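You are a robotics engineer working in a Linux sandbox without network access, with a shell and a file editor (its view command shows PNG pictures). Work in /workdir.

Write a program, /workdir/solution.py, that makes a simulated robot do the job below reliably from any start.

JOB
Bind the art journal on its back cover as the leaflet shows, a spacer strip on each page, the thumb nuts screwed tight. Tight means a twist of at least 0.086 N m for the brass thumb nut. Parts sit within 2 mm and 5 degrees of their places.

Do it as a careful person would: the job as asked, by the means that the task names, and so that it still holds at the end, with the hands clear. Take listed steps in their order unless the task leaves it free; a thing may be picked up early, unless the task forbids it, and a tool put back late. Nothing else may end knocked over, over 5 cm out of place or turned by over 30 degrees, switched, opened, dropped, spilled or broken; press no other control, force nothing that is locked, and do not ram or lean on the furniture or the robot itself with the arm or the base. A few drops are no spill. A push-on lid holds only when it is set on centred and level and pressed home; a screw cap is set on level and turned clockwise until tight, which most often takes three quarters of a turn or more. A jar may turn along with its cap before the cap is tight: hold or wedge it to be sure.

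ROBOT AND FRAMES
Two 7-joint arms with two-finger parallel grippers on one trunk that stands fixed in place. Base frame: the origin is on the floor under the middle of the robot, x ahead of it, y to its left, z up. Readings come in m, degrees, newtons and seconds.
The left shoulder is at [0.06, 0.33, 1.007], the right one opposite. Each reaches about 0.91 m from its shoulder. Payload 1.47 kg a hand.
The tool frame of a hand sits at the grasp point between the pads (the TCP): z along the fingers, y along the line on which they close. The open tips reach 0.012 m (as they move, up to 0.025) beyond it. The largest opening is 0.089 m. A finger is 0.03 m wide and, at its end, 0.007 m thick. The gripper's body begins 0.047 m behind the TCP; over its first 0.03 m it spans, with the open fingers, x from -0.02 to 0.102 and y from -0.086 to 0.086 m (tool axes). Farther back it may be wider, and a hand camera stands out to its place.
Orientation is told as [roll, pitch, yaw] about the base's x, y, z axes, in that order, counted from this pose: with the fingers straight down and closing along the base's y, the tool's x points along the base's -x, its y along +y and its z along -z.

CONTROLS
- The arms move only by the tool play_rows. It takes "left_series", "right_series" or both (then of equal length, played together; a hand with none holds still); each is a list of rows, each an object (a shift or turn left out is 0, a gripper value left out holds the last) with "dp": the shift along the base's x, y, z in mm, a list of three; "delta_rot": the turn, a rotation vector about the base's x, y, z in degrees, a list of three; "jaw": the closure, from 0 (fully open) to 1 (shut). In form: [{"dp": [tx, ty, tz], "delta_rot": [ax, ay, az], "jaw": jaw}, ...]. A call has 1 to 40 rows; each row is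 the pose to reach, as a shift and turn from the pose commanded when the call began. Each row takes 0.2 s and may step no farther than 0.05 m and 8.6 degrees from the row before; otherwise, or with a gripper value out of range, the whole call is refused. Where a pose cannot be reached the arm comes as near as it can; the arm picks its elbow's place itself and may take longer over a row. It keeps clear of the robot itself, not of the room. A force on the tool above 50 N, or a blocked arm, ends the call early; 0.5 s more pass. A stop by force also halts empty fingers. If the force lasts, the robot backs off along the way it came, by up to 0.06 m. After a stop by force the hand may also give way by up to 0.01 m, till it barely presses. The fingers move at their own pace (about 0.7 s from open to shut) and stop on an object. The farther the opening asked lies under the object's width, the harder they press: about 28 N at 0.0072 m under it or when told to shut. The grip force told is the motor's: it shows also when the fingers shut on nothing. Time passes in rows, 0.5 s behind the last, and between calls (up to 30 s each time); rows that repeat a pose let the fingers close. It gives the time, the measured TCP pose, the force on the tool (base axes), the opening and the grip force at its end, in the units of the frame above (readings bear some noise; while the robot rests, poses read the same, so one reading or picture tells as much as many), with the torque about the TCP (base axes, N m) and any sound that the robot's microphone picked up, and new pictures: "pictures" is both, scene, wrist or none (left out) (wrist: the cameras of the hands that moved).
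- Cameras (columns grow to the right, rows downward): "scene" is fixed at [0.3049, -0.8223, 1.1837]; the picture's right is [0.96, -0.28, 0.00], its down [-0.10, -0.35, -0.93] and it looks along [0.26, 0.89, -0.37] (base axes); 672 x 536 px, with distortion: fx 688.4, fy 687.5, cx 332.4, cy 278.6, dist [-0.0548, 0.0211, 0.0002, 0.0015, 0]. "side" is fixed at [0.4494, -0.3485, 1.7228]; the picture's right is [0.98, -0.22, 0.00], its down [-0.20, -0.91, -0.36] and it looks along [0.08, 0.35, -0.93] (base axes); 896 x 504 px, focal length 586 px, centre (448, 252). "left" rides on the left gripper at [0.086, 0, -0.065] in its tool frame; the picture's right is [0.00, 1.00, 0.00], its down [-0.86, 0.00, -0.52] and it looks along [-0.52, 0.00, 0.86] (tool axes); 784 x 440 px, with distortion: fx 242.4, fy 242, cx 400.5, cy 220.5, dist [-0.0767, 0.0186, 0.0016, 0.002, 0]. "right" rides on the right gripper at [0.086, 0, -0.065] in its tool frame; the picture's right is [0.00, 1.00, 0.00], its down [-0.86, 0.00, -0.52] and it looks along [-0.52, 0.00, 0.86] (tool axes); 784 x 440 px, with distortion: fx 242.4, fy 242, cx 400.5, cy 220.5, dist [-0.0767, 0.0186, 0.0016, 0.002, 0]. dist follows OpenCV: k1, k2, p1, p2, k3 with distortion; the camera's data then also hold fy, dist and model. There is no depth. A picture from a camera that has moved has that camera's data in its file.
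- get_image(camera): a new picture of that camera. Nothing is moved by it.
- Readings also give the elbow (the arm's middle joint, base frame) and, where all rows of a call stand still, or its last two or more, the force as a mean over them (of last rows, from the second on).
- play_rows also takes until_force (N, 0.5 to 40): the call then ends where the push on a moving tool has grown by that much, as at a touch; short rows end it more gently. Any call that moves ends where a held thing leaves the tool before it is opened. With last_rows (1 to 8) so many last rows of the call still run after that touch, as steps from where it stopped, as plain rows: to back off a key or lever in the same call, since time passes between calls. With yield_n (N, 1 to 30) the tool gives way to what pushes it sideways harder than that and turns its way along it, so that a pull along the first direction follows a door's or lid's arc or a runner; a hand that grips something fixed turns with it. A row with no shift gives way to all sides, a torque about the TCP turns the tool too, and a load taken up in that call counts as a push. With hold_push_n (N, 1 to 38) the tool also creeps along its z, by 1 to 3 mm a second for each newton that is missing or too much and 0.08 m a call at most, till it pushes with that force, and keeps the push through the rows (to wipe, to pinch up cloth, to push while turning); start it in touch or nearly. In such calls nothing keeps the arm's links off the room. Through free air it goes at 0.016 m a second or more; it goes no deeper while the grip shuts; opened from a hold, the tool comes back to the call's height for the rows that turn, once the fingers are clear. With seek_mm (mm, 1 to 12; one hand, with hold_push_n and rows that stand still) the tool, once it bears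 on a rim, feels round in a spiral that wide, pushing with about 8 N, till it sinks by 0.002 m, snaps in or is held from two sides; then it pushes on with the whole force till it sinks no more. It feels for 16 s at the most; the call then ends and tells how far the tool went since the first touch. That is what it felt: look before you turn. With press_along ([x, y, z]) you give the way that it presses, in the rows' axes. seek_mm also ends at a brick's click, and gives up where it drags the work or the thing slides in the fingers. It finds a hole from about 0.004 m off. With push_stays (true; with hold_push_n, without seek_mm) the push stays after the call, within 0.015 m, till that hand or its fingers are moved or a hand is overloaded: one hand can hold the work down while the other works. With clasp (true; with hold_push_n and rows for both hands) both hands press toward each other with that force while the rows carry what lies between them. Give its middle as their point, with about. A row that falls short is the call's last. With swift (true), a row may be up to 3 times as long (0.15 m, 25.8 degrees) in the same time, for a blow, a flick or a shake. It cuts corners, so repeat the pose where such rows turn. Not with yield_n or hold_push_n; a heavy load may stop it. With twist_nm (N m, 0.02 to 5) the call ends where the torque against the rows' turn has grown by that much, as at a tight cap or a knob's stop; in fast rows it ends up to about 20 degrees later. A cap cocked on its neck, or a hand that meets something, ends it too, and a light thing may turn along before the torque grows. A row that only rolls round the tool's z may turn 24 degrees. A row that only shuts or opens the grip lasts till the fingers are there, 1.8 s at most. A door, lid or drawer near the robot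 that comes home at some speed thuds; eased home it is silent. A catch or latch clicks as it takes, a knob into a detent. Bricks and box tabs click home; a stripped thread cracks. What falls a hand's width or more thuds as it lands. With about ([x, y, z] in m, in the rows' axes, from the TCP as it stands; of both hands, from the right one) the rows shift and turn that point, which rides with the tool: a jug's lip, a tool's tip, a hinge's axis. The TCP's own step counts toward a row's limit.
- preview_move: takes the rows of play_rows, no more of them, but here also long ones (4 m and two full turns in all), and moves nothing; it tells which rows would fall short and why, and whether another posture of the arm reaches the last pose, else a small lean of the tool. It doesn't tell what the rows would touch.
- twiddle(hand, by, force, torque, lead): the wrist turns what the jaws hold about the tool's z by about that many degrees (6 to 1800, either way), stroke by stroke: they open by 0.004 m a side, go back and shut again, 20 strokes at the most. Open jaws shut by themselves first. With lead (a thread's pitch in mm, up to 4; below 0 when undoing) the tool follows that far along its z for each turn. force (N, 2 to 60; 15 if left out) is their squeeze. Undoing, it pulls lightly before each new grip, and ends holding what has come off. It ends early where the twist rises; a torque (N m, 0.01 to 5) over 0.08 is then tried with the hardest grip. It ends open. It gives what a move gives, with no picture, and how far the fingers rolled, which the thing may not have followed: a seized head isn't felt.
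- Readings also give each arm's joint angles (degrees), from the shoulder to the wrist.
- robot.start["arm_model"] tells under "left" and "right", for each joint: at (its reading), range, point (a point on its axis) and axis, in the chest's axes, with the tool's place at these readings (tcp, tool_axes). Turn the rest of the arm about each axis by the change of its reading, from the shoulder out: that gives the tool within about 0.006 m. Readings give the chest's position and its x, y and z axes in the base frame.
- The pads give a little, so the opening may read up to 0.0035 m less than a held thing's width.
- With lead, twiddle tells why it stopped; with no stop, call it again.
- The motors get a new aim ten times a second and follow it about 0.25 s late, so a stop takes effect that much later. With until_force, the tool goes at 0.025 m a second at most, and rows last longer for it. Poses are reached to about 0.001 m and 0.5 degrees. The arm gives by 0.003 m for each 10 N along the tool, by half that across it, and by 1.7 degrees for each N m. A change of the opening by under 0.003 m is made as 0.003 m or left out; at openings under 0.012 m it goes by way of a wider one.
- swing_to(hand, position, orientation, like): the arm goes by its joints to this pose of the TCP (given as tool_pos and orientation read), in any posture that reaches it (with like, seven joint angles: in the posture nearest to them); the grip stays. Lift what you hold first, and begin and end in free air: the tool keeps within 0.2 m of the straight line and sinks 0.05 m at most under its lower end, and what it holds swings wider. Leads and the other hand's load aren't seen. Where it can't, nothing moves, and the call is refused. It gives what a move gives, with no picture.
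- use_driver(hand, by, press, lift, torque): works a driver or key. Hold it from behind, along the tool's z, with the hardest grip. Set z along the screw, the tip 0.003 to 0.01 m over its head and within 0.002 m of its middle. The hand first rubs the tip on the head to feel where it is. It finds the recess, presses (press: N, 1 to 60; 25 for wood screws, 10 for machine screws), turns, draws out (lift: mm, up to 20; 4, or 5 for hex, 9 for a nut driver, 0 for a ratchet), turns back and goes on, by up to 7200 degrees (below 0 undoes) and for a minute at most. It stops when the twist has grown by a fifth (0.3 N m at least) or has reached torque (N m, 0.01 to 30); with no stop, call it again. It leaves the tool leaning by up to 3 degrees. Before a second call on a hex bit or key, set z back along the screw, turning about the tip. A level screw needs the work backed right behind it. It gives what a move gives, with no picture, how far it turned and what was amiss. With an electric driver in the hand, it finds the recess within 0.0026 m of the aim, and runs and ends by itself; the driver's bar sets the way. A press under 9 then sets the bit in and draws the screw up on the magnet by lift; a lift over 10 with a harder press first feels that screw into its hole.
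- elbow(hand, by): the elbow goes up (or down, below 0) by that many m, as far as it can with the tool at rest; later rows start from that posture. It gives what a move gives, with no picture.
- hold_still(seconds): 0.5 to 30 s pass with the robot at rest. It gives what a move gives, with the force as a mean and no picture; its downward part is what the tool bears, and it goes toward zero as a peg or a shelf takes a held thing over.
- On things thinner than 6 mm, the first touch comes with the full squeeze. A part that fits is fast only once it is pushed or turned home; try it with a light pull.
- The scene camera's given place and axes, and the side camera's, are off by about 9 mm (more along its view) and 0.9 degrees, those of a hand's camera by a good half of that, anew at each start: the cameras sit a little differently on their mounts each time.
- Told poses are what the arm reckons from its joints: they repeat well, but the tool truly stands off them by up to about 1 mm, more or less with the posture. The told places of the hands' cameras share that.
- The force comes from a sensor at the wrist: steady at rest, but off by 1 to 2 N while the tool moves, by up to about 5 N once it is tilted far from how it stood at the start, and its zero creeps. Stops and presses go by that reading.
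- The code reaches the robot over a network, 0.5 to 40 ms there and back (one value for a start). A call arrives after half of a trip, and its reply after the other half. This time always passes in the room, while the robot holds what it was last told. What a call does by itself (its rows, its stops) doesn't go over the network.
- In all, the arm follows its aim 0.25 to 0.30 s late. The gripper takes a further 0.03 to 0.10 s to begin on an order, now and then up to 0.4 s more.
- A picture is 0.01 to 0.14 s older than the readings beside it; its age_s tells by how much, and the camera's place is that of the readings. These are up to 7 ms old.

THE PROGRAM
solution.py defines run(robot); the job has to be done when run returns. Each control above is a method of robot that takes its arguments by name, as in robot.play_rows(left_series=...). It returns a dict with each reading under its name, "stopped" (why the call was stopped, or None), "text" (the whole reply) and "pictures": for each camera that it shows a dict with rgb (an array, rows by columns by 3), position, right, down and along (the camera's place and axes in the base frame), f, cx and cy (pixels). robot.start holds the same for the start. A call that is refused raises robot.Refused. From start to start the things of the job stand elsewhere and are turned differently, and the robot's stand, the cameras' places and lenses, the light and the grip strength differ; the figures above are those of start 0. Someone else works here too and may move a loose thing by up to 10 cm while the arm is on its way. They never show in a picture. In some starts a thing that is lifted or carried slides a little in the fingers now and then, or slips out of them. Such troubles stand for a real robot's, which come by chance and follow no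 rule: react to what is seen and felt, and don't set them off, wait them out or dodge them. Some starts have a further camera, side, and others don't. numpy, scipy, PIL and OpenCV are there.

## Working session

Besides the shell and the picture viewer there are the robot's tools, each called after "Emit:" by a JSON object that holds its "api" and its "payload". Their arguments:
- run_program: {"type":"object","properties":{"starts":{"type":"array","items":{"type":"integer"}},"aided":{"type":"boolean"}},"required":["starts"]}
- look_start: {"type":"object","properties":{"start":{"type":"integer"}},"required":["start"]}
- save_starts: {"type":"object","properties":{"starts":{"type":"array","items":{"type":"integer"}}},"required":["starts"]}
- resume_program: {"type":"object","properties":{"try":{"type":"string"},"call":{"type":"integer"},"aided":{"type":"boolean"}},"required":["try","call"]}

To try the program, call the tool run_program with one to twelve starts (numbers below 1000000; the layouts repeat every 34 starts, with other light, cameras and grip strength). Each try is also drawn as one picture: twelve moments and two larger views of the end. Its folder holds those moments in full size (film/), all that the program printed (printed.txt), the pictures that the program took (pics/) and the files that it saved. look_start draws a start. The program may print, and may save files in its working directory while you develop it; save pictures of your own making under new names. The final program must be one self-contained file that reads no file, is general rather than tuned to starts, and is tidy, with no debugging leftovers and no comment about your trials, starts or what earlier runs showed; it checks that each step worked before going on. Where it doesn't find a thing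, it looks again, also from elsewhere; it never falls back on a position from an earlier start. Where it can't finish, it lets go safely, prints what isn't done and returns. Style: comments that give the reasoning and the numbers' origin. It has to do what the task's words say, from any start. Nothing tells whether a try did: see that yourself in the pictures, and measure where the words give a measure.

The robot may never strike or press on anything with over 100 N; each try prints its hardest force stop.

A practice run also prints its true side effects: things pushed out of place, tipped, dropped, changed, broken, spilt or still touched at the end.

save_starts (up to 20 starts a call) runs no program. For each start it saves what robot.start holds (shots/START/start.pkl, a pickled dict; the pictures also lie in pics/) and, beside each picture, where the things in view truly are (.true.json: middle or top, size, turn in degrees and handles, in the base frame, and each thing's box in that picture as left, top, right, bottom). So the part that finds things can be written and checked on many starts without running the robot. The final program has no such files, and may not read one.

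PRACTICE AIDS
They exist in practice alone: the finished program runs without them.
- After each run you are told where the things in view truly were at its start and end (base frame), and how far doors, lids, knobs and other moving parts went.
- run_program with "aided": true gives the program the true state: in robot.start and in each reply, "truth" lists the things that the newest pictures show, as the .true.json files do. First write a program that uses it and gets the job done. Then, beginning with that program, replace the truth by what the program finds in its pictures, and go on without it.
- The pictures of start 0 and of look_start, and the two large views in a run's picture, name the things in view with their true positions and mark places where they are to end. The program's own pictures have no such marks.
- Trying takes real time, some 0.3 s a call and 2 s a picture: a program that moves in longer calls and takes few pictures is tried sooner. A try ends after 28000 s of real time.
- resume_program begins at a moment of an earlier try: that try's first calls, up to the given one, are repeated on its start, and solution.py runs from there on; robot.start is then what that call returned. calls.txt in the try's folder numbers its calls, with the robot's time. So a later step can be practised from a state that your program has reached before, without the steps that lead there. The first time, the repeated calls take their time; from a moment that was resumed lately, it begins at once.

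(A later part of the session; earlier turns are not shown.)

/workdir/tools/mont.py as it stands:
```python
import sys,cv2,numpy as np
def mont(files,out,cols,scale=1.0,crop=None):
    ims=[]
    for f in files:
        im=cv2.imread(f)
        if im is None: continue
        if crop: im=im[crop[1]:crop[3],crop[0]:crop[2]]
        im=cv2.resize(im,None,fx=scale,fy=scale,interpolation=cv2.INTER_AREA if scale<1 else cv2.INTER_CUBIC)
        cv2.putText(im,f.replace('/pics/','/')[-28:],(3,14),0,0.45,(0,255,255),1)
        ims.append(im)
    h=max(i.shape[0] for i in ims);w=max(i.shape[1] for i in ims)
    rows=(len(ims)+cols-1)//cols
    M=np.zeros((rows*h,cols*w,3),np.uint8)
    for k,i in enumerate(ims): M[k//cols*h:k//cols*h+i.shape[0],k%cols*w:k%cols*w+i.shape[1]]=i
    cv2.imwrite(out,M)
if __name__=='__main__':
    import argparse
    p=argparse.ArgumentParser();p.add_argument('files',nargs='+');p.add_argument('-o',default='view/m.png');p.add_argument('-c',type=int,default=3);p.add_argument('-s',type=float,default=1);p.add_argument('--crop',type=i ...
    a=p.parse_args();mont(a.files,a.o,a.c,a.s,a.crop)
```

View /workdir/view/m1.png

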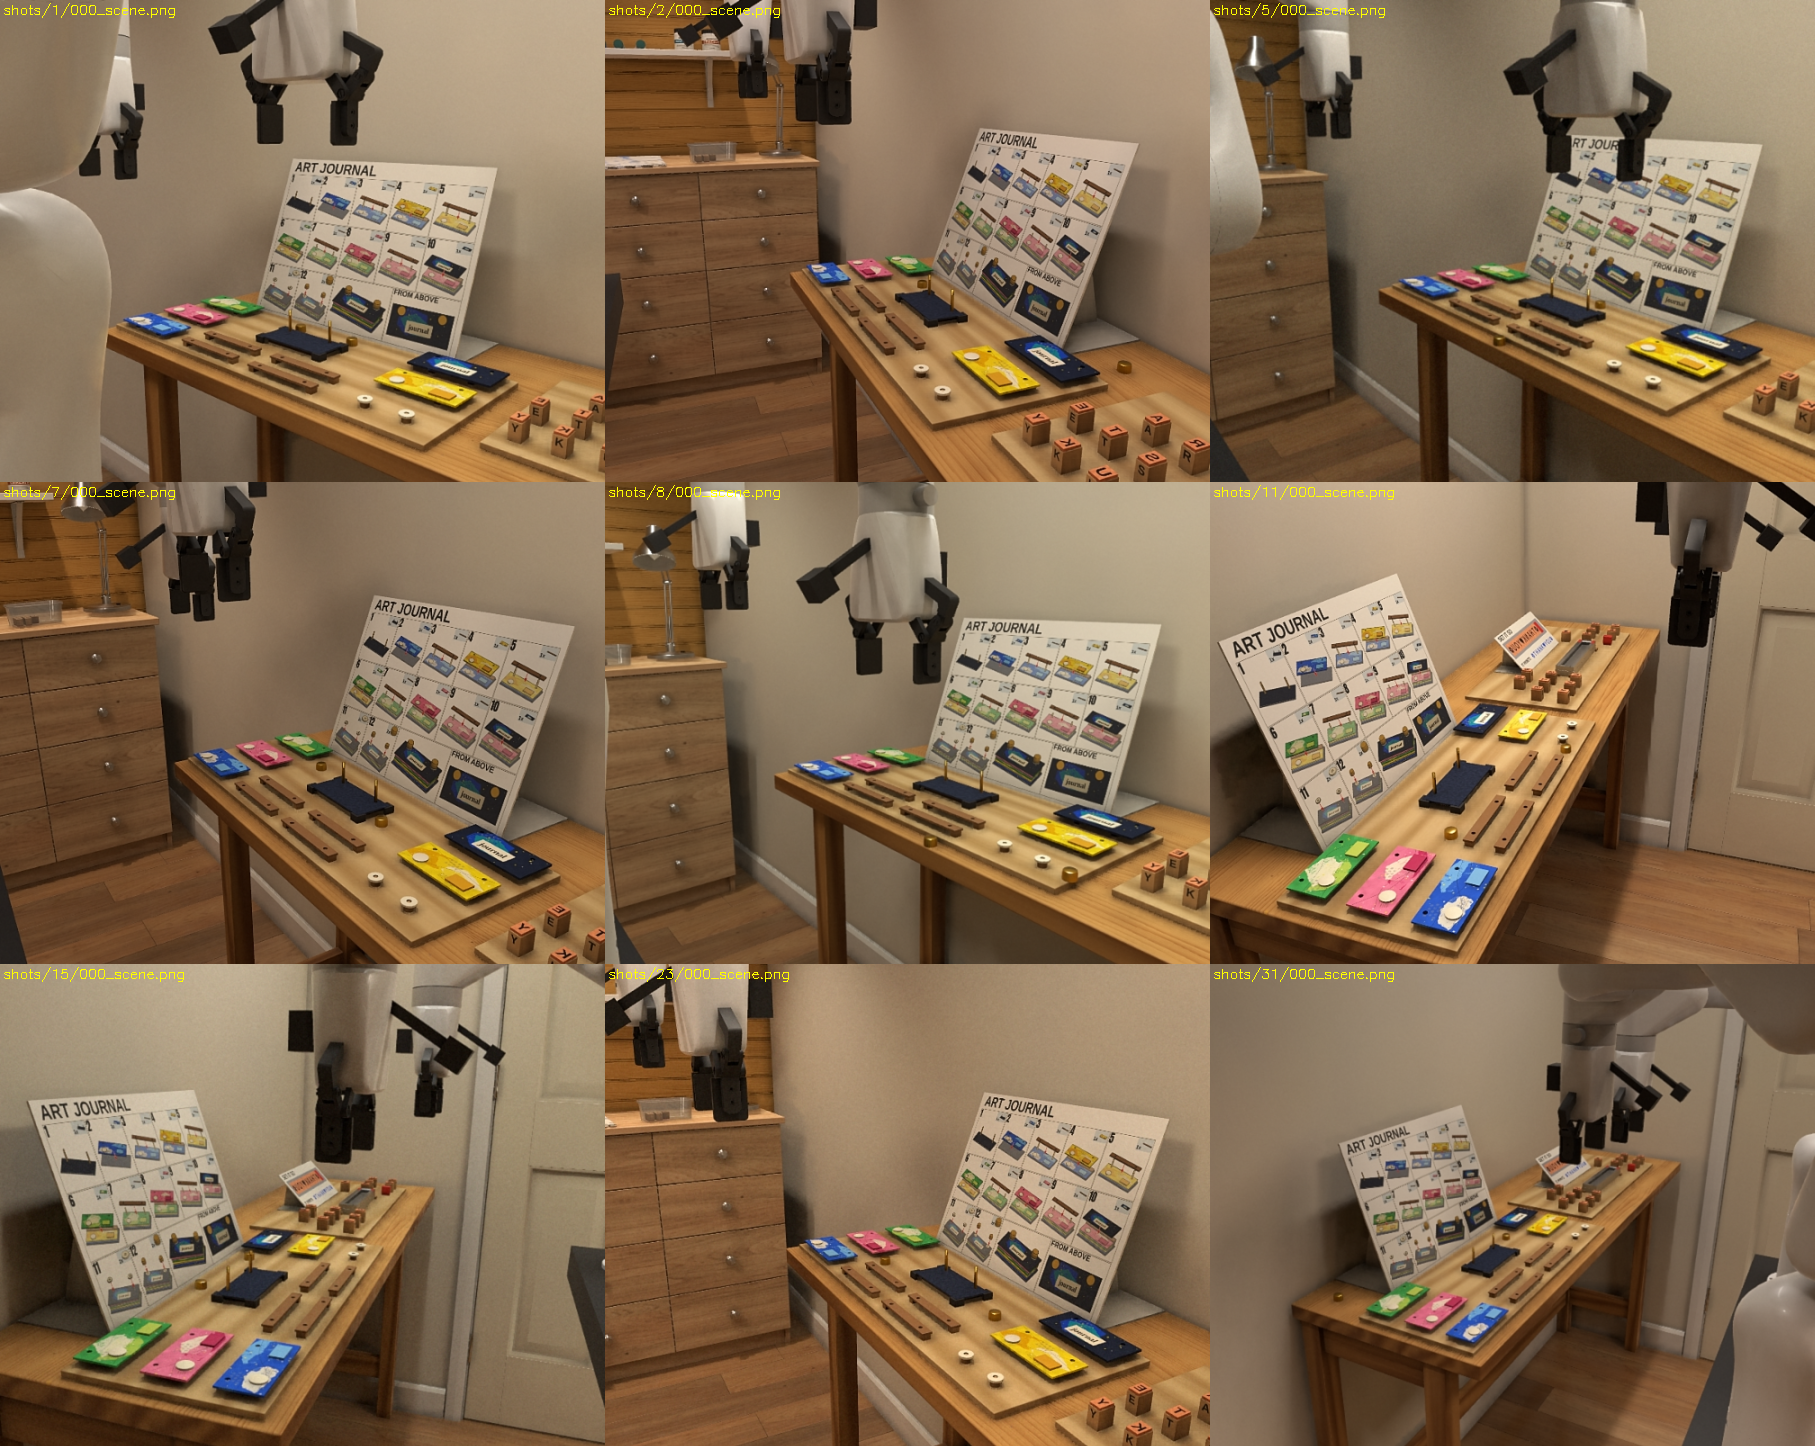

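View /workdir/view/m2.png

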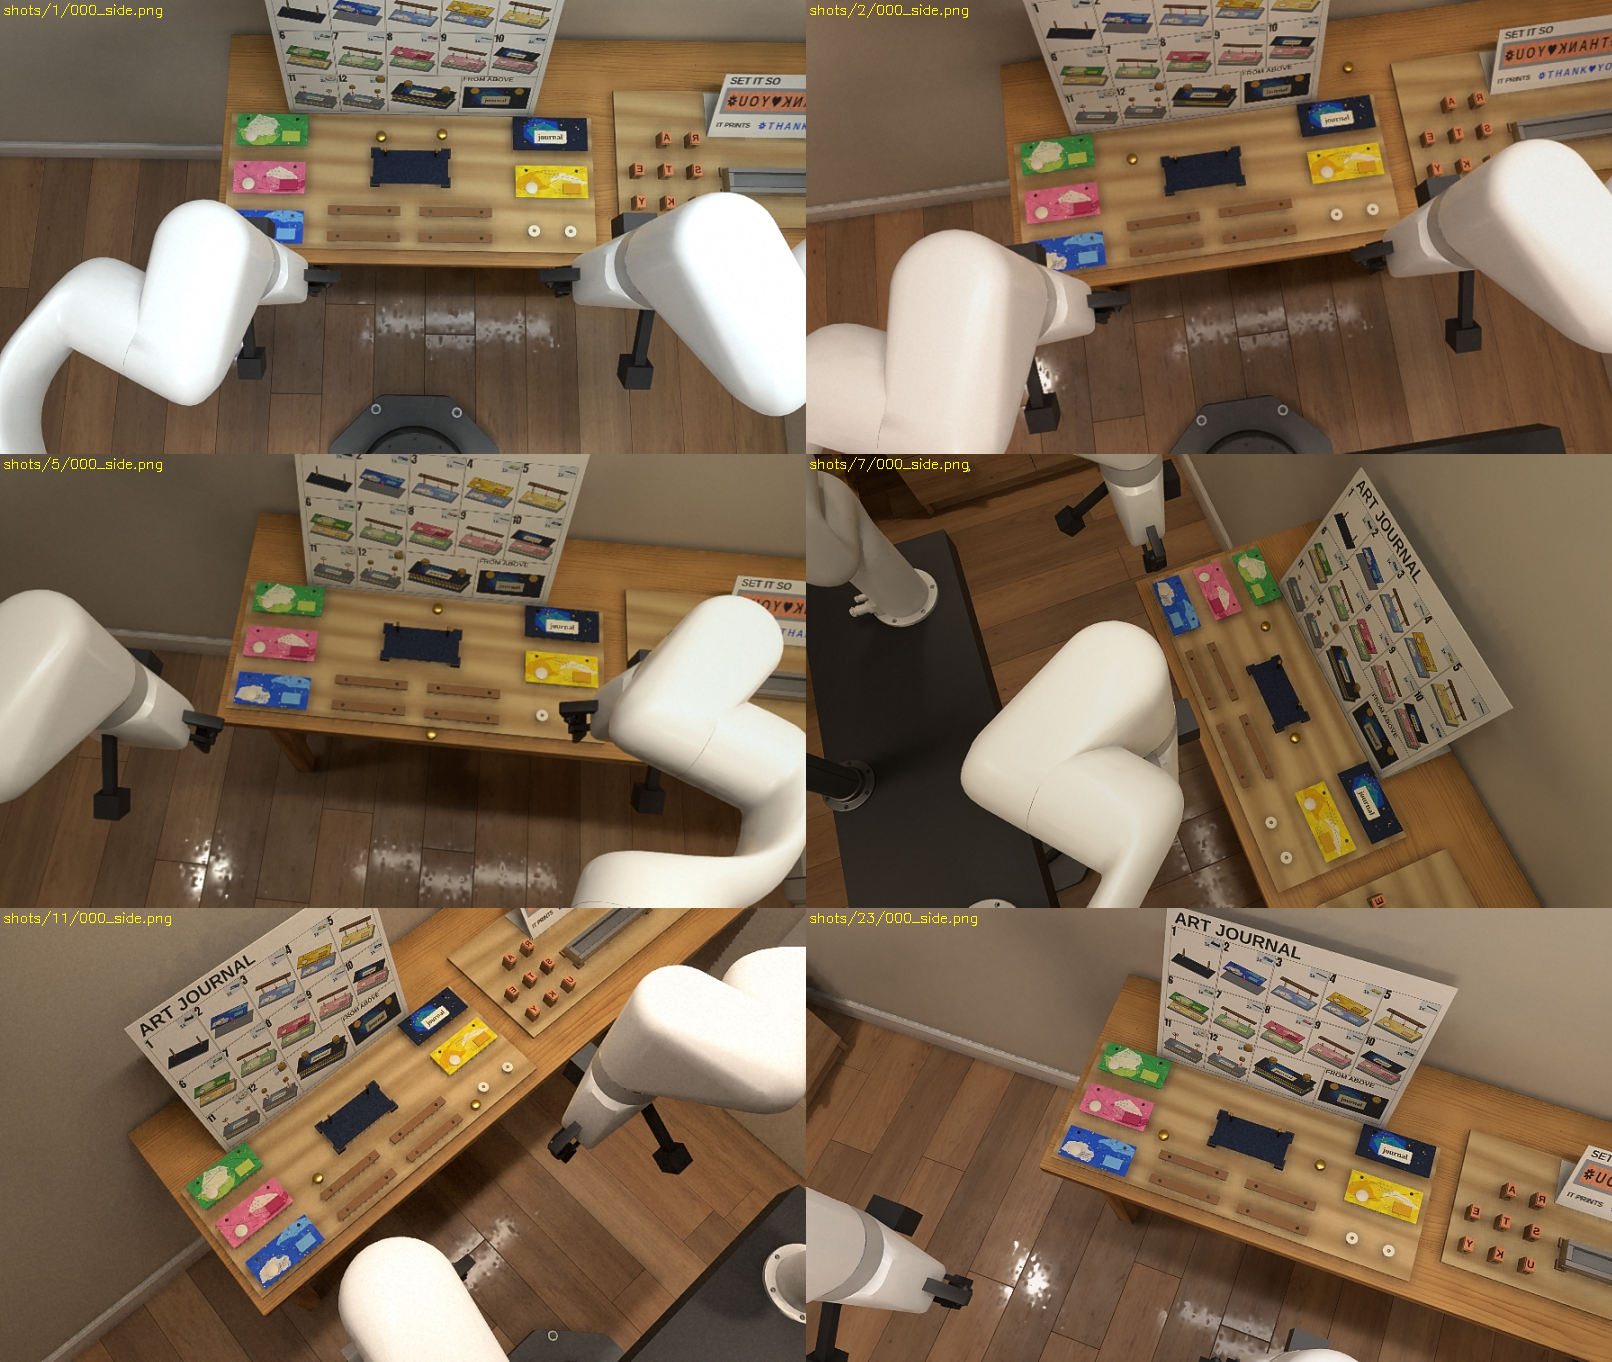

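```bash
cd /workdir; cat > tools/base.py <<'E'
import pickle, time
import numpy as np, cv2
from scipy.spatial.transform import Rotation as Rot
R0=np.diag([-1.,1.,-1.])
def ori(yaw,roll=0,pitch=0): return Rot.from_euler('xyz',[roll,pitch,yaw],degrees=True).as_matrix()@R0
LOG=[]
class Arm:
    def __init__(s,robot,name,st):
        s.robot=robot;s.name=name;s.st=st
    @property
    def pos(s): return np.array(s.st['r'][s.name+'_tool_pos'])
    @property
    def R(s): return Rot.from_euler('xyz',s.st['r'][s.name+'_orientation'],degrees=True).as_matrix()@R0
    def get(s,k): return s.st['r'][s.name+'_'+k]
    def go(s,p=None,R=None,jaw=None,step=0.04,hold=0,**kw):
        dp=np.zeros(3) if p is None else np.array(p)-s.pos
        rv=np.zeros(3) if R is None else Rot.from_matrix(R@s.R.T).as_rotvec(degrees=True)
        n=int(max(1,np.ceil(np.linalg.norm(dp)/step),np.ceil(np.linalg.norm(rv)/8)))
        rows=[]
        for i in list(range(1,n+1))+[n]*hold:
            row={'dp':list(dp*1000*i/n),'delta_rot':list(rv*i/n)}
            if jaw is not None: row['jaw']=jaw
            rows.append(row)
        r=s.robot.play_rows(**{s.name+'_series':rows},**kw)
        s.st['r']=r
        print(s.name,'t',r['time'],s.get('tool_pos'),s.get('orientation'),'F',s.get('wrist_force'),'w',s.get('gripper_width'),s.get('gripper_force'),'q',s.get('joint angles'),r['stopped'])
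        return r
    def snap(s,tag,cam=None):
        cam=cam or s.name
        r=s.robot.get_image(camera=cam)
        p=dict(r['pictures'][cam]);p['tag']=tag;p['cam']=cam;p['state']={k:v for k,v in s.st['r'].items() if k not in('pictures','text')}
        p['truth']=r.get('truth')
        LOG.append(p)
        cv2.imwrite(f'x_{len(LOG):02d}_{tag}.png',p['rgb'][:,:,::-1])
        pickle.dump(LOG,open('log.pkl','wb'))
        return r
E
cat tools/base.py > solution.py; cat >> solution.py <<'E'
def run(robot):
    st={'r':robot.start}
    L=Arm(robot,'left',st);R=Arm(robot,'right',st)
    B=np.array([0.648,-0.025,0.76])
    L.go([0.45,0.35,1.0])
    R.go([0.62,-0.025,0.98],ori(0))
    r=R.snap('over'); print(r['text'], list(r.keys()))
    # leaflet
    R.go([0.70,-0.025,0.93],ori(0,0,-20)); R.snap('leaf1')
    R.go([0.70,0.06,0.90],ori(0,0,-20)); R.snap('leaf2')
    R.go([0.70,-0.11,0.90],ori(0,0,-20)); R.snap('leaf3')
    R.go([0.70,-0.11,1.0],ori(0,0,-20)); R.snap('leaf4')
    R.go([0.70,0.06,1.0],ori(0,0,-20)); R.snap('leaf5')
    R.go([0.66,-0.025,0.9],ori(0))
    R.go([0.68,-0.025,0.82],ori(0)); R.snap('posts')
    R.go([0.66,-0.025,0.9],ori(0))
    R.go([0.648,-0.025,0.85],ori(90)); R.snap('posts90')
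    R.go([0.668,0.0,0.82],ori(90)); R.snap('posts90b')
    R.go([0.626,-0.2,0.85],ori(90))
    R.go([0.626,-0.22,0.80],ori(90)); R.snap('yellow')
    R.go([0.542,-0.19,0.80],ori(90)); R.snap('washer')
    R.go([0.55,-0.06,0.80],ori(90)); R.snap('spacer')
    R.snap('s','scene');R.snap('s','side')
    print(R.st['r']['text'])
E
```

```text
(no output)
```

Emit:
{"api": "run_program", "payload": {"starts": [0], "aided": true}}

```text
start 0: the program ran to its end; ended at 23 s after 30 calls; force stops 0; side effects: none; picture: runs/003_start0/film.png
truly, at the start (base frame, m): blue page middle [0.542, 0.211, 0.76], turned -90.0 degrees; spacer strip middle [0.528, 0.051, 0.758], turned -90.0 degrees; yellow page middle [0.626, -0.261, 0.76], turned -90.0 degrees; spacer strip middle [0.528, -0.101, 0.758], turned -90.0 degrees; green page middle [0.71, 0.211, 0.76], turned -90.0 degrees; spacer strip middle [0.572, 0.051, 0.758], turned -90.0 degrees; pink page middle [0.626, 0.211, 0.76], turned -90.0 degrees; spacer strip middle [0.572, -0.101, 0.758], turned -90.0 degrees; front cover middle [0.71, -0.261, 0.758], turned -90.0 degrees; cream washer middle [0.542, -0.23, 0.758], turned -90.0 degrees; cream washer middle [0.542, -0.29, 0.758], turned -90.0 degrees; brass thumb nut middle [0.717, -0.012, 0.755], turned -136.0 degrees; brass thumb nut middle [0.572, -0.326, 0.755], turned 106.0 degrees; binding board middle [0.626, -0.025, 0.75], turned -90.0 degrees; back cover middle [0.648, -0.025, 0.776], turned -90.0 degrees; letter y block middle [0.591, -0.403, 0.762], turned -90.0 degrees
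truly, at the end (base frame, m): blue page middle [0.542, 0.211, 0.76], turned -90.0 degrees; spacer strip middle [0.528, 0.051, 0.758], turned -90.0 degrees; yellow page middle [0.626, -0.261, 0.76], turned -90.0 degrees; spacer strip middle [0.528, -0.101, 0.758], turned -90.0 degrees; green page middle [0.71, 0.211, 0.76], turned -90.0 degrees; spacer strip middle [0.572, 0.051, 0.758], turned -90.0 degrees; pink page middle [0.626, 0.211, 0.76], turned -90.0 degrees; spacer strip middle [0.572, -0.101, 0.758], turned -90.0 degrees; front cover middle [0.71, -0.261, 0.758], turned -90.0 degrees; cream washer middle [0.542, -0.23, 0.758], turned -90.0 degrees; cream washer middle [0.542, -0.29, 0.758], turned -90.0 degrees; brass thumb nut middle [0.717, -0.012, 0.755], turned -136.0 degrees; brass thumb nut middle [0.572, -0.326, 0.755], turned 106.0 degrees; back cover middle [0.648, -0.025, 0.776], turned -90.0 degrees; binding board middle [0.626, -0.025, 0.75], turned -90.0 degrees; journal leaflet middle [0.819, -0.025, 0.883], turned -90.0 degrees
right t 9.3 [0.6996, -0.1099, 0.9997] [0.0, -19.9, 0.2] F [-0.2, -0.5, -1.0] w 0.089 0.0 q [49.0, 30.8, -37.4, 82.7, 14.8, 53.2, -168.4] None
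right t 10.9 [0.7009, 0.0595, 0.9999] [-0.1, -20.0, 0.1] F [-0.1, -0.2, -0.2] w 0.089 0.0 q [47.0, 53.7, -32.2, 41.9, 16.2, 71.2, -152.3] None
right t 12.4 [0.6593, -0.0244, 0.9002] [0.1, -0.2, 0.0] F [0.0, 0.3, -0.2] w 0.089 0.0 q [43.0, 48.7, -28.9, 61.1, 22.1, 74.9, -162.9] None
right t 13.6 [0.6799, -0.0244, 0.821] [-0.1, 0.0, 0.0] F [0.1, 0.2, 0.2] w 0.089 0.1 q [39.5, 57.7, -25.4, 57.5, 22.8, 69.1, -163.3] None
right t 14.9 [0.6605, -0.0257, 0.8999] [-0.1, -0.1, -0.1] F [-0.1, 0.2, -0.1] w 0.089 0.0 q [42.7, 49.0, -28.6, 60.6, 21.8, 75.2, -162.8] None
right t 17.9 [0.6529, -0.0256, 0.8707] [0.1, 0.5, 50.1] F [0.0, 0.0, 0.0] w 0.089 0.0 q [-7.6, 82.5, 97.8, 61.7, -86.9, 100.9, -175.3] None
right t 19.4 [0.6537, -0.0271, 0.8706] [0.1, 0.5, 50.1] F [0.1, -0.1, 0.0] w 0.089 0.0 q [-7.7, 82.5, 97.8, 61.7, -86.9, 100.8, -175.4] None
right t 20.2 [0.653, -0.0285, 0.8705] [0.1, 0.4, 50.2] F [-0.3, 0.0, 0.1] w 0.089 0.1 q [-8.3, 82.5, 97.8, 62.3, -86.8, 100.8, -175.3] None
right t 20.9 [0.6525, -0.0303, 0.8705] [0.1, 0.4, 50.7] F [-0.4, 0.3, 0.1] w 0.089 0.1 q [-8.5, 83.7, 99.7, 62.9, -88.7, 101.9, -175.6] None
right t 21.8 [0.6505, -0.0329, 0.8694] [0.1, 0.3, 51.1] F [-0.3, -0.4, -0.3] w 0.089 0.1 q [-9.4, 85.3, 101.9, 64.5, -90.7, 103.1, -175.5] None
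right t 22.6 [0.6427, -0.0354, 0.8654] [-0.2, -0.3, 52.7] F [-0.3, -0.1, -0.5] w 0.089 0.1 q [-11.7, 88.2, 105.0, 69.5, -93.9, 104.3, -175.1] None
time: 22.6
left_tool_pos: [0.4498, 0.35, 1.0002]
left_orientation: [0.0, 0.0, 0.0]
left_wrist_force: [0.3, 0.1, -0.2]
left_wrist_torque: [-0.02, 0.03, 0.0]
left_gripper_width: 0.089
left_gripper_force: 0.0
left_joint angles: [28.7, -18.9, -28.2, 128.2, -9.4, 68.8, -174.7]
left_elbow: [0.0269, 0.376, 1.299]
right_tool_pos: [0.6427, -0.0354, 0.8654]
right_orientation: [-0.2, -0.3, 52.7]
right_wrist_force: [-0.3, -0.1, -0.5]
right_wrist_torque: [0.03, -0.07, -0.01]
right_gripper_width: 0.089
right_gripper_force: 0.1
right_joint angles: [-11.7, 88.2, 105.0, 69.5, -93.9, 104.3, -175.1]
right_elbow: [0.3571, -0.339, 1.0299]
right hand out of reach, approached as far as the arm can: row 1 (row 1: joint 7 at its end (1 is at the shoulder); short by 0.015 m and 6.0 degrees)
right joints allow a turn about the tool's z of: [350.0, 0.0]
chest position: [-0.0, 0.0001, 1.0072]
chest axes: [[1.0, 0.0, 0.0], [0.0, 1.0, 0.0], [0.0, 0.0, 1.0]]
```

```bash
cd /workdir; ls runs/003_start0 runs/003_start0/*/ | head -70; head -30 runs/003_start0/printed.txt; cat runs/003_start0/calls.txt | head -10; cd runs/003_start0; python3 ../../tools/mont.py x_01* x_02* x_05* x_07* -c 2 -s 1.2 -o ../../view/m.png
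```

```text
runs/003_start0:
calls.txt
film
film.png
log.pkl
pics
printed.txt
solution.py
x_01_over.png
x_02_leaf1.png
x_03_leaf2.png
x_04_leaf3.png
x_05_leaf4.png
x_06_leaf5.png
x_07_posts.png
x_08_posts90.png
x_09_posts90b.png
x_10_yellow.png
x_11_washer.png
x_12_spacer.png
x_13_s.png
x_14_s.png

runs/003_start0/film/:
00_0s.png
01_0s.png
02_5s.png
03_5s.png
04_11s.png
05_11s.png
06_18s.png
07_18s.png
08_23s.png
09_23s.png
10_23s.png
11_23s.png

runs/003_start0/pics/:
000_left.json
000_left.png
000_right.json
000_right.png
000_scene.json
000_scene.png
000_side.json
000_side.png
003_right.json
003_right.png
006_right.json
006_right.png
008_right.json
008_right.png
010_right.json
010_right.png
012_right.json
012_right.png
015_right.json
015_right.png
018_right.json
018_right.png
022_right.json
022_right.png
024_right.json
024_right.png
027_right.json
027_right.png
029_right.json
029_right.png
031_right.json
031_right.png
left t 1.8 [0.4501, 0.3506, 0.9993] [-0.1, 0.0, 0.0] F [-0.2, 0.0, -0.4] w 0.089 0.1 q [28.8, -18.8, -28.4, 128.2, -9.3, 68.8, -175.0] None
right t 3.9 [0.6199, -0.0249, 0.9806] [-0.2, -0.1, 0.0] F [-0.4, -0.2, 0.1] w 0.089 0.0 q [57.5, 44.2, -50.6, 64.6, 32.5, 84.7, -167.0] None
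taken ['stopped', 'text', 'taken', 'truth', 'pictures']
right t 5.1 [0.7, -0.025, 0.93] [0.3, -19.7, 0.1] F [-0.2, 0.0, 0.2] w 0.089 0.0 q [62.5, 49.7, -54.3, 75.7, 37.3, 54.7, -171.2] None
right t 6.4 [0.6994, 0.06, 0.8982] [0.1, -20.1, -0.3] F [-0.6, -0.5, -0.6] w 0.089 0.1 q [59.5, 59.6, -49.7, 59.4, 35.5, 58.0, -159.9] None
right t 8.1 [0.7008, -0.1103, 0.9009] [-0.2, -20.2, 0.1] F [-0.5, -1.1, 0.0] w 0.089 0.2 q [53.5, 38.7, -41.6, 90.9, 25.8, 41.2, -174.2] None
right t 9.3 [0.6996, -0.1099, 0.9997] [0.0, -19.9, 0.2] F [-0.2, -0.5, -1.0] w 0.089 0.0 q [49.0, 30.8, -37.4, 82.7, 14.8, 53.2, -168.4] None
right t 10.9 [0.7009, 0.0595, 0.9999] [-0.1, -20.0, 0.1] F [-0.1, -0.2, -0.2] w 0.089 0.0 q [47.0, 53.7, -32.2, 41.9, 16.2, 71.2, -152.3] None
right t 12.4 [0.6593, -0.0244, 0.9002] [0.1, -0.2, 0.0] F [0.0, 0.3, -0.2] w 0.089 0.0 q [43.0, 48.7, -28.9, 61.1, 22.1, 74.9, -162.9] None
right t 13.6 [0.6799, -0.0244, 0.821] [-0.1, 0.0, 0.0] F [0.1, 0.2, 0.2] w 0.089 0.1 q [39.5, 57.7, -25.4, 57.5, 22.8, 69.1, -163.3] None
right t 14.9 [0.6605, -0.0257, 0.8999] [-0.1, -0.1, -0.1] F [-0.1, 0.2, -0.1] w 0.089 0.0 q [42.7, 49.0, -28.6, 60.6, 21.8, 75.2, -162.8] None
right t 17.9 [0.6529, -0.0256, 0.8707] [0.1, 0.5, 50.1] F [0.0, 0.0, 0.0] w 0.089 0.0 q [-7.6, 82.5, 97.8, 61.7, -86.9, 100.9, -175.3] None
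right t 19.4 [0.6537, -0.0271, 0.8706] [0.1, 0.5, 50.1] F [0.1, -0.1, 0.0] w 0.089 0.0 q [-7.7, 82.5, 97.8, 61.7, -86.9, 100.8, -175.4] None
right t 20.2 [0.653, -0.0285, 0.8705] [0.1, 0.4, 50.2] F [-0.3, 0.0, 0.1] w 0.089 0.1 q [-8.3, 82.5, 97.8, 62.3, -86.8, 100.8, -175.3] None
right t 20.9 [0.6525, -0.0303, 0.8705] [0.1, 0.4, 50.7] F [-0.4, 0.3, 0.1] w 0.089 0.1 q [-8.5, 83.7, 99.7, 62.9, -88.7, 101.9, -175.6] None
right t 21.8 [0.6505, -0.0329, 0.8694] [0.1, 0.3, 51.1] F [-0.3, -0.4, -0.3] w 0.089 0.1 q [-9.4, 85.3, 101.9, 64.5, -90.7, 103.1, -175.5] None
right t 22.6 [0.6427, -0.0354, 0.8654] [-0.2, -0.3, 52.7] F [-0.3, -0.1, -0.5] w 0.089 0.1 q [-11.7, 88.2, 105.0, 69.5, -93.9, 104.3, -175.1] None
time: 22.6
left_tool_pos: [0.4498, 0.35, 1.0002]
left_orientation: [0.0, 0.0, 0.0]
left_wrist_force: [0.3, 0.1, -0.2]
left_wrist_torque: [-0.02, 0.03, 0.0]
left_gripper_width: 0.089
left_gripper_force: 0.0
left_joint angles: [28.7, -18.9, -28.2, 128.2, -9.4, 68.8, -174.7]
left_elbow: [0.0269, 0.376, 1.299]
right_tool_pos: [0.6427, -0.0354, 0.8654]
right_orientation: [-0.2, -0.3, 52.7]
right_wrist_force: [-0.3, -0.1, -0.5]
right_wrist_torque: [0.03, -0.07, -0.01]
1 1.8 s play_rows
2 3.9 s play_rows
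3 4.0 s get_image
4 5.1 s play_rows
5 5.1 s get_image
6 6.4 s play_rows
7 6.4 s get_image
8 8.1 s play_rows
9 8.1 s get_image
10 9.3 s play_rows
```

View /workdir/view/m.png

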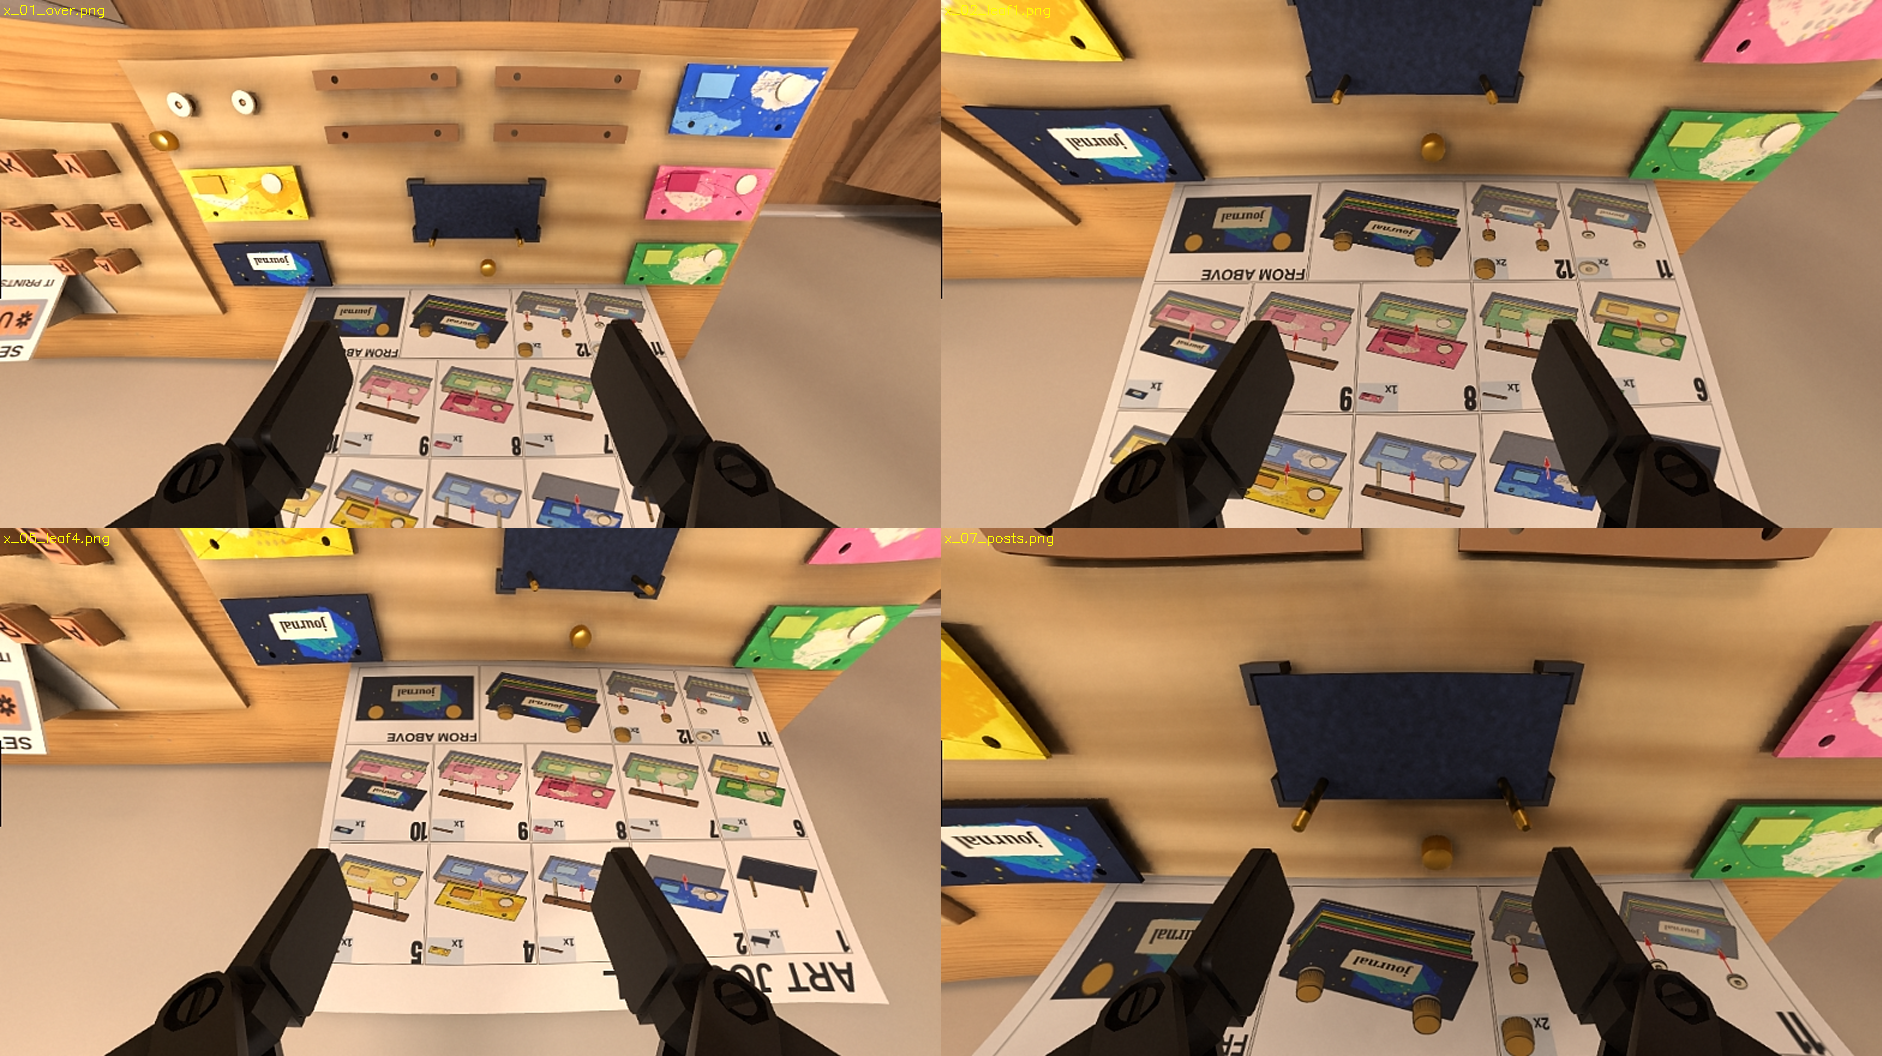

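```bash
cd /workdir/runs/003_start0; python3 ../../tools/mont.py x_07* --crop 230 90 570 310 -c 1 -s 4 -o ../../view/m.png;  python3 ../../tools/mont.py x_08* x_12* -c 1 -s 1.5 -o ../../view/m2.png; python3 -c "
import pickle
L=pickle.load(open('log.pkl','rb'))
print(L[6]['truth'])"
```

```text
[{'name': 'blue page', 'centre': [0.542, 0.211, 0.76], 'size': [0.12, 0.055, 0.005], 'yaw': -90.0, 'tilt': 0, 'foot_top_z': [0.757, 0.762]}, {'name': 'spacer strip', 'centre': [0.528, 0.051, 0.758], 'size': [0.12, 0.015, 0.003], 'yaw': -90.0, 'tilt': 0, 'foot_top_z': [0.757, 0.76]}, {'name': 'yellow page', 'centre': [0.626, -0.261, 0.76], 'size': [0.12, 0.055, 0.005], 'yaw': -90.0, 'tilt': 0, 'foot_top_z': [0.757, 0.762]}, {'name': 'spacer strip', 'centre': [0.528, -0.101, 0.758], 'size': [0.12, 0.015, 0.003], 'yaw': -90.0, 'tilt': 0, 'foot_top_z': [0.757, 0.76]}, {'name': 'green page', 'centre': [0.71, 0.211, 0.76], 'size': [0.12, 0.055, 0.005], 'yaw': -90.0, 'tilt': 0, 'foot_top_z': [0.757, 0.762]}, {'name': 'spacer strip', 'centre': [0.572, 0.051, 0.758], 'size': [0.12, 0.015, 0.003], 'yaw': -90.0, 'tilt': 0, 'foot_top_z': [0.757, 0.76]}, {'name': 'pink page', 'centre': [0.626, 0.211, 0.76], 'size': [0.12, 0.055, 0.005], 'yaw': -90.0, 'tilt': 0, 'foot_top_z': [0.757, 0.762]}, {'name': 'spacer strip', 'centre': [0.572, -0.101, 0.758], 'size': [0.12, 0.015, 0.003], 'yaw': -90.0, 'tilt': 0, 'foot_top_z': [0.757, 0.76]}, {'name': 'front cover', 'centre': [0.71, -0.261, 0.758], 'size': [0.126, 0.058, 0.003], 'yaw': -90.0, 'tilt': 0, 'foot_top_z': [0.757, 0.76]}, {'name': 'cream washer', 'centre': [0.542, -0.23, 0.758], 'size': [0.019, 0.019, 0.003], 'yaw': -90.0, 'tilt': 0, 'foot_top_z': [0.757, 0.76]}, {'name': 'cream washer', 'centre': [0.542, -0.29, 0.758], 'size': [0.019, 0.019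, 0.003], 'yaw': -90.0, 'tilt': 0, 'foot_top_z': [0.757, 0.76]}, {'name': 'brass thumb nut', 'centre': [0.717, -0.012, 0.755], 'size': [0.018, 0.018, 0.012], 'yaw': -136.0, 'tilt': 0, 'foot_top_z': [0.749, 0.761]}, {'name': 'brass thumb nut', 'centre': [0.572, -0.326, 0.755], 'size': [0.018, 0.018, 0.012], 'yaw': 106.0, 'tilt': 0, 'foot_top_z': [0.749, 0.761]}, {'name': 'back cover', 'centre': [0.648, -0.025, 0.776], 'size': [0.126, 0.058, 0.038], 'yaw': -90.0, 'tilt': 0, 'foot_top_z': [0.757, 0.795]}, {'name': 'binding board', 'centre': [0.626, -0.025, 0.75], 'size': [0.62, 0.236, 0.02], 'yaw': -90.0, 'tilt': 0, 'foot_top_z': [0.74, 0.76]}, {'name': 'journal leaflet', 'centre': [0.819, -0.025, 0.883], 'size': [0.42, 0.145, 0.287], 'yaw': -90.0, 'tilt': 0, 'foot_top_z': [0.74, 1.027]}]
```

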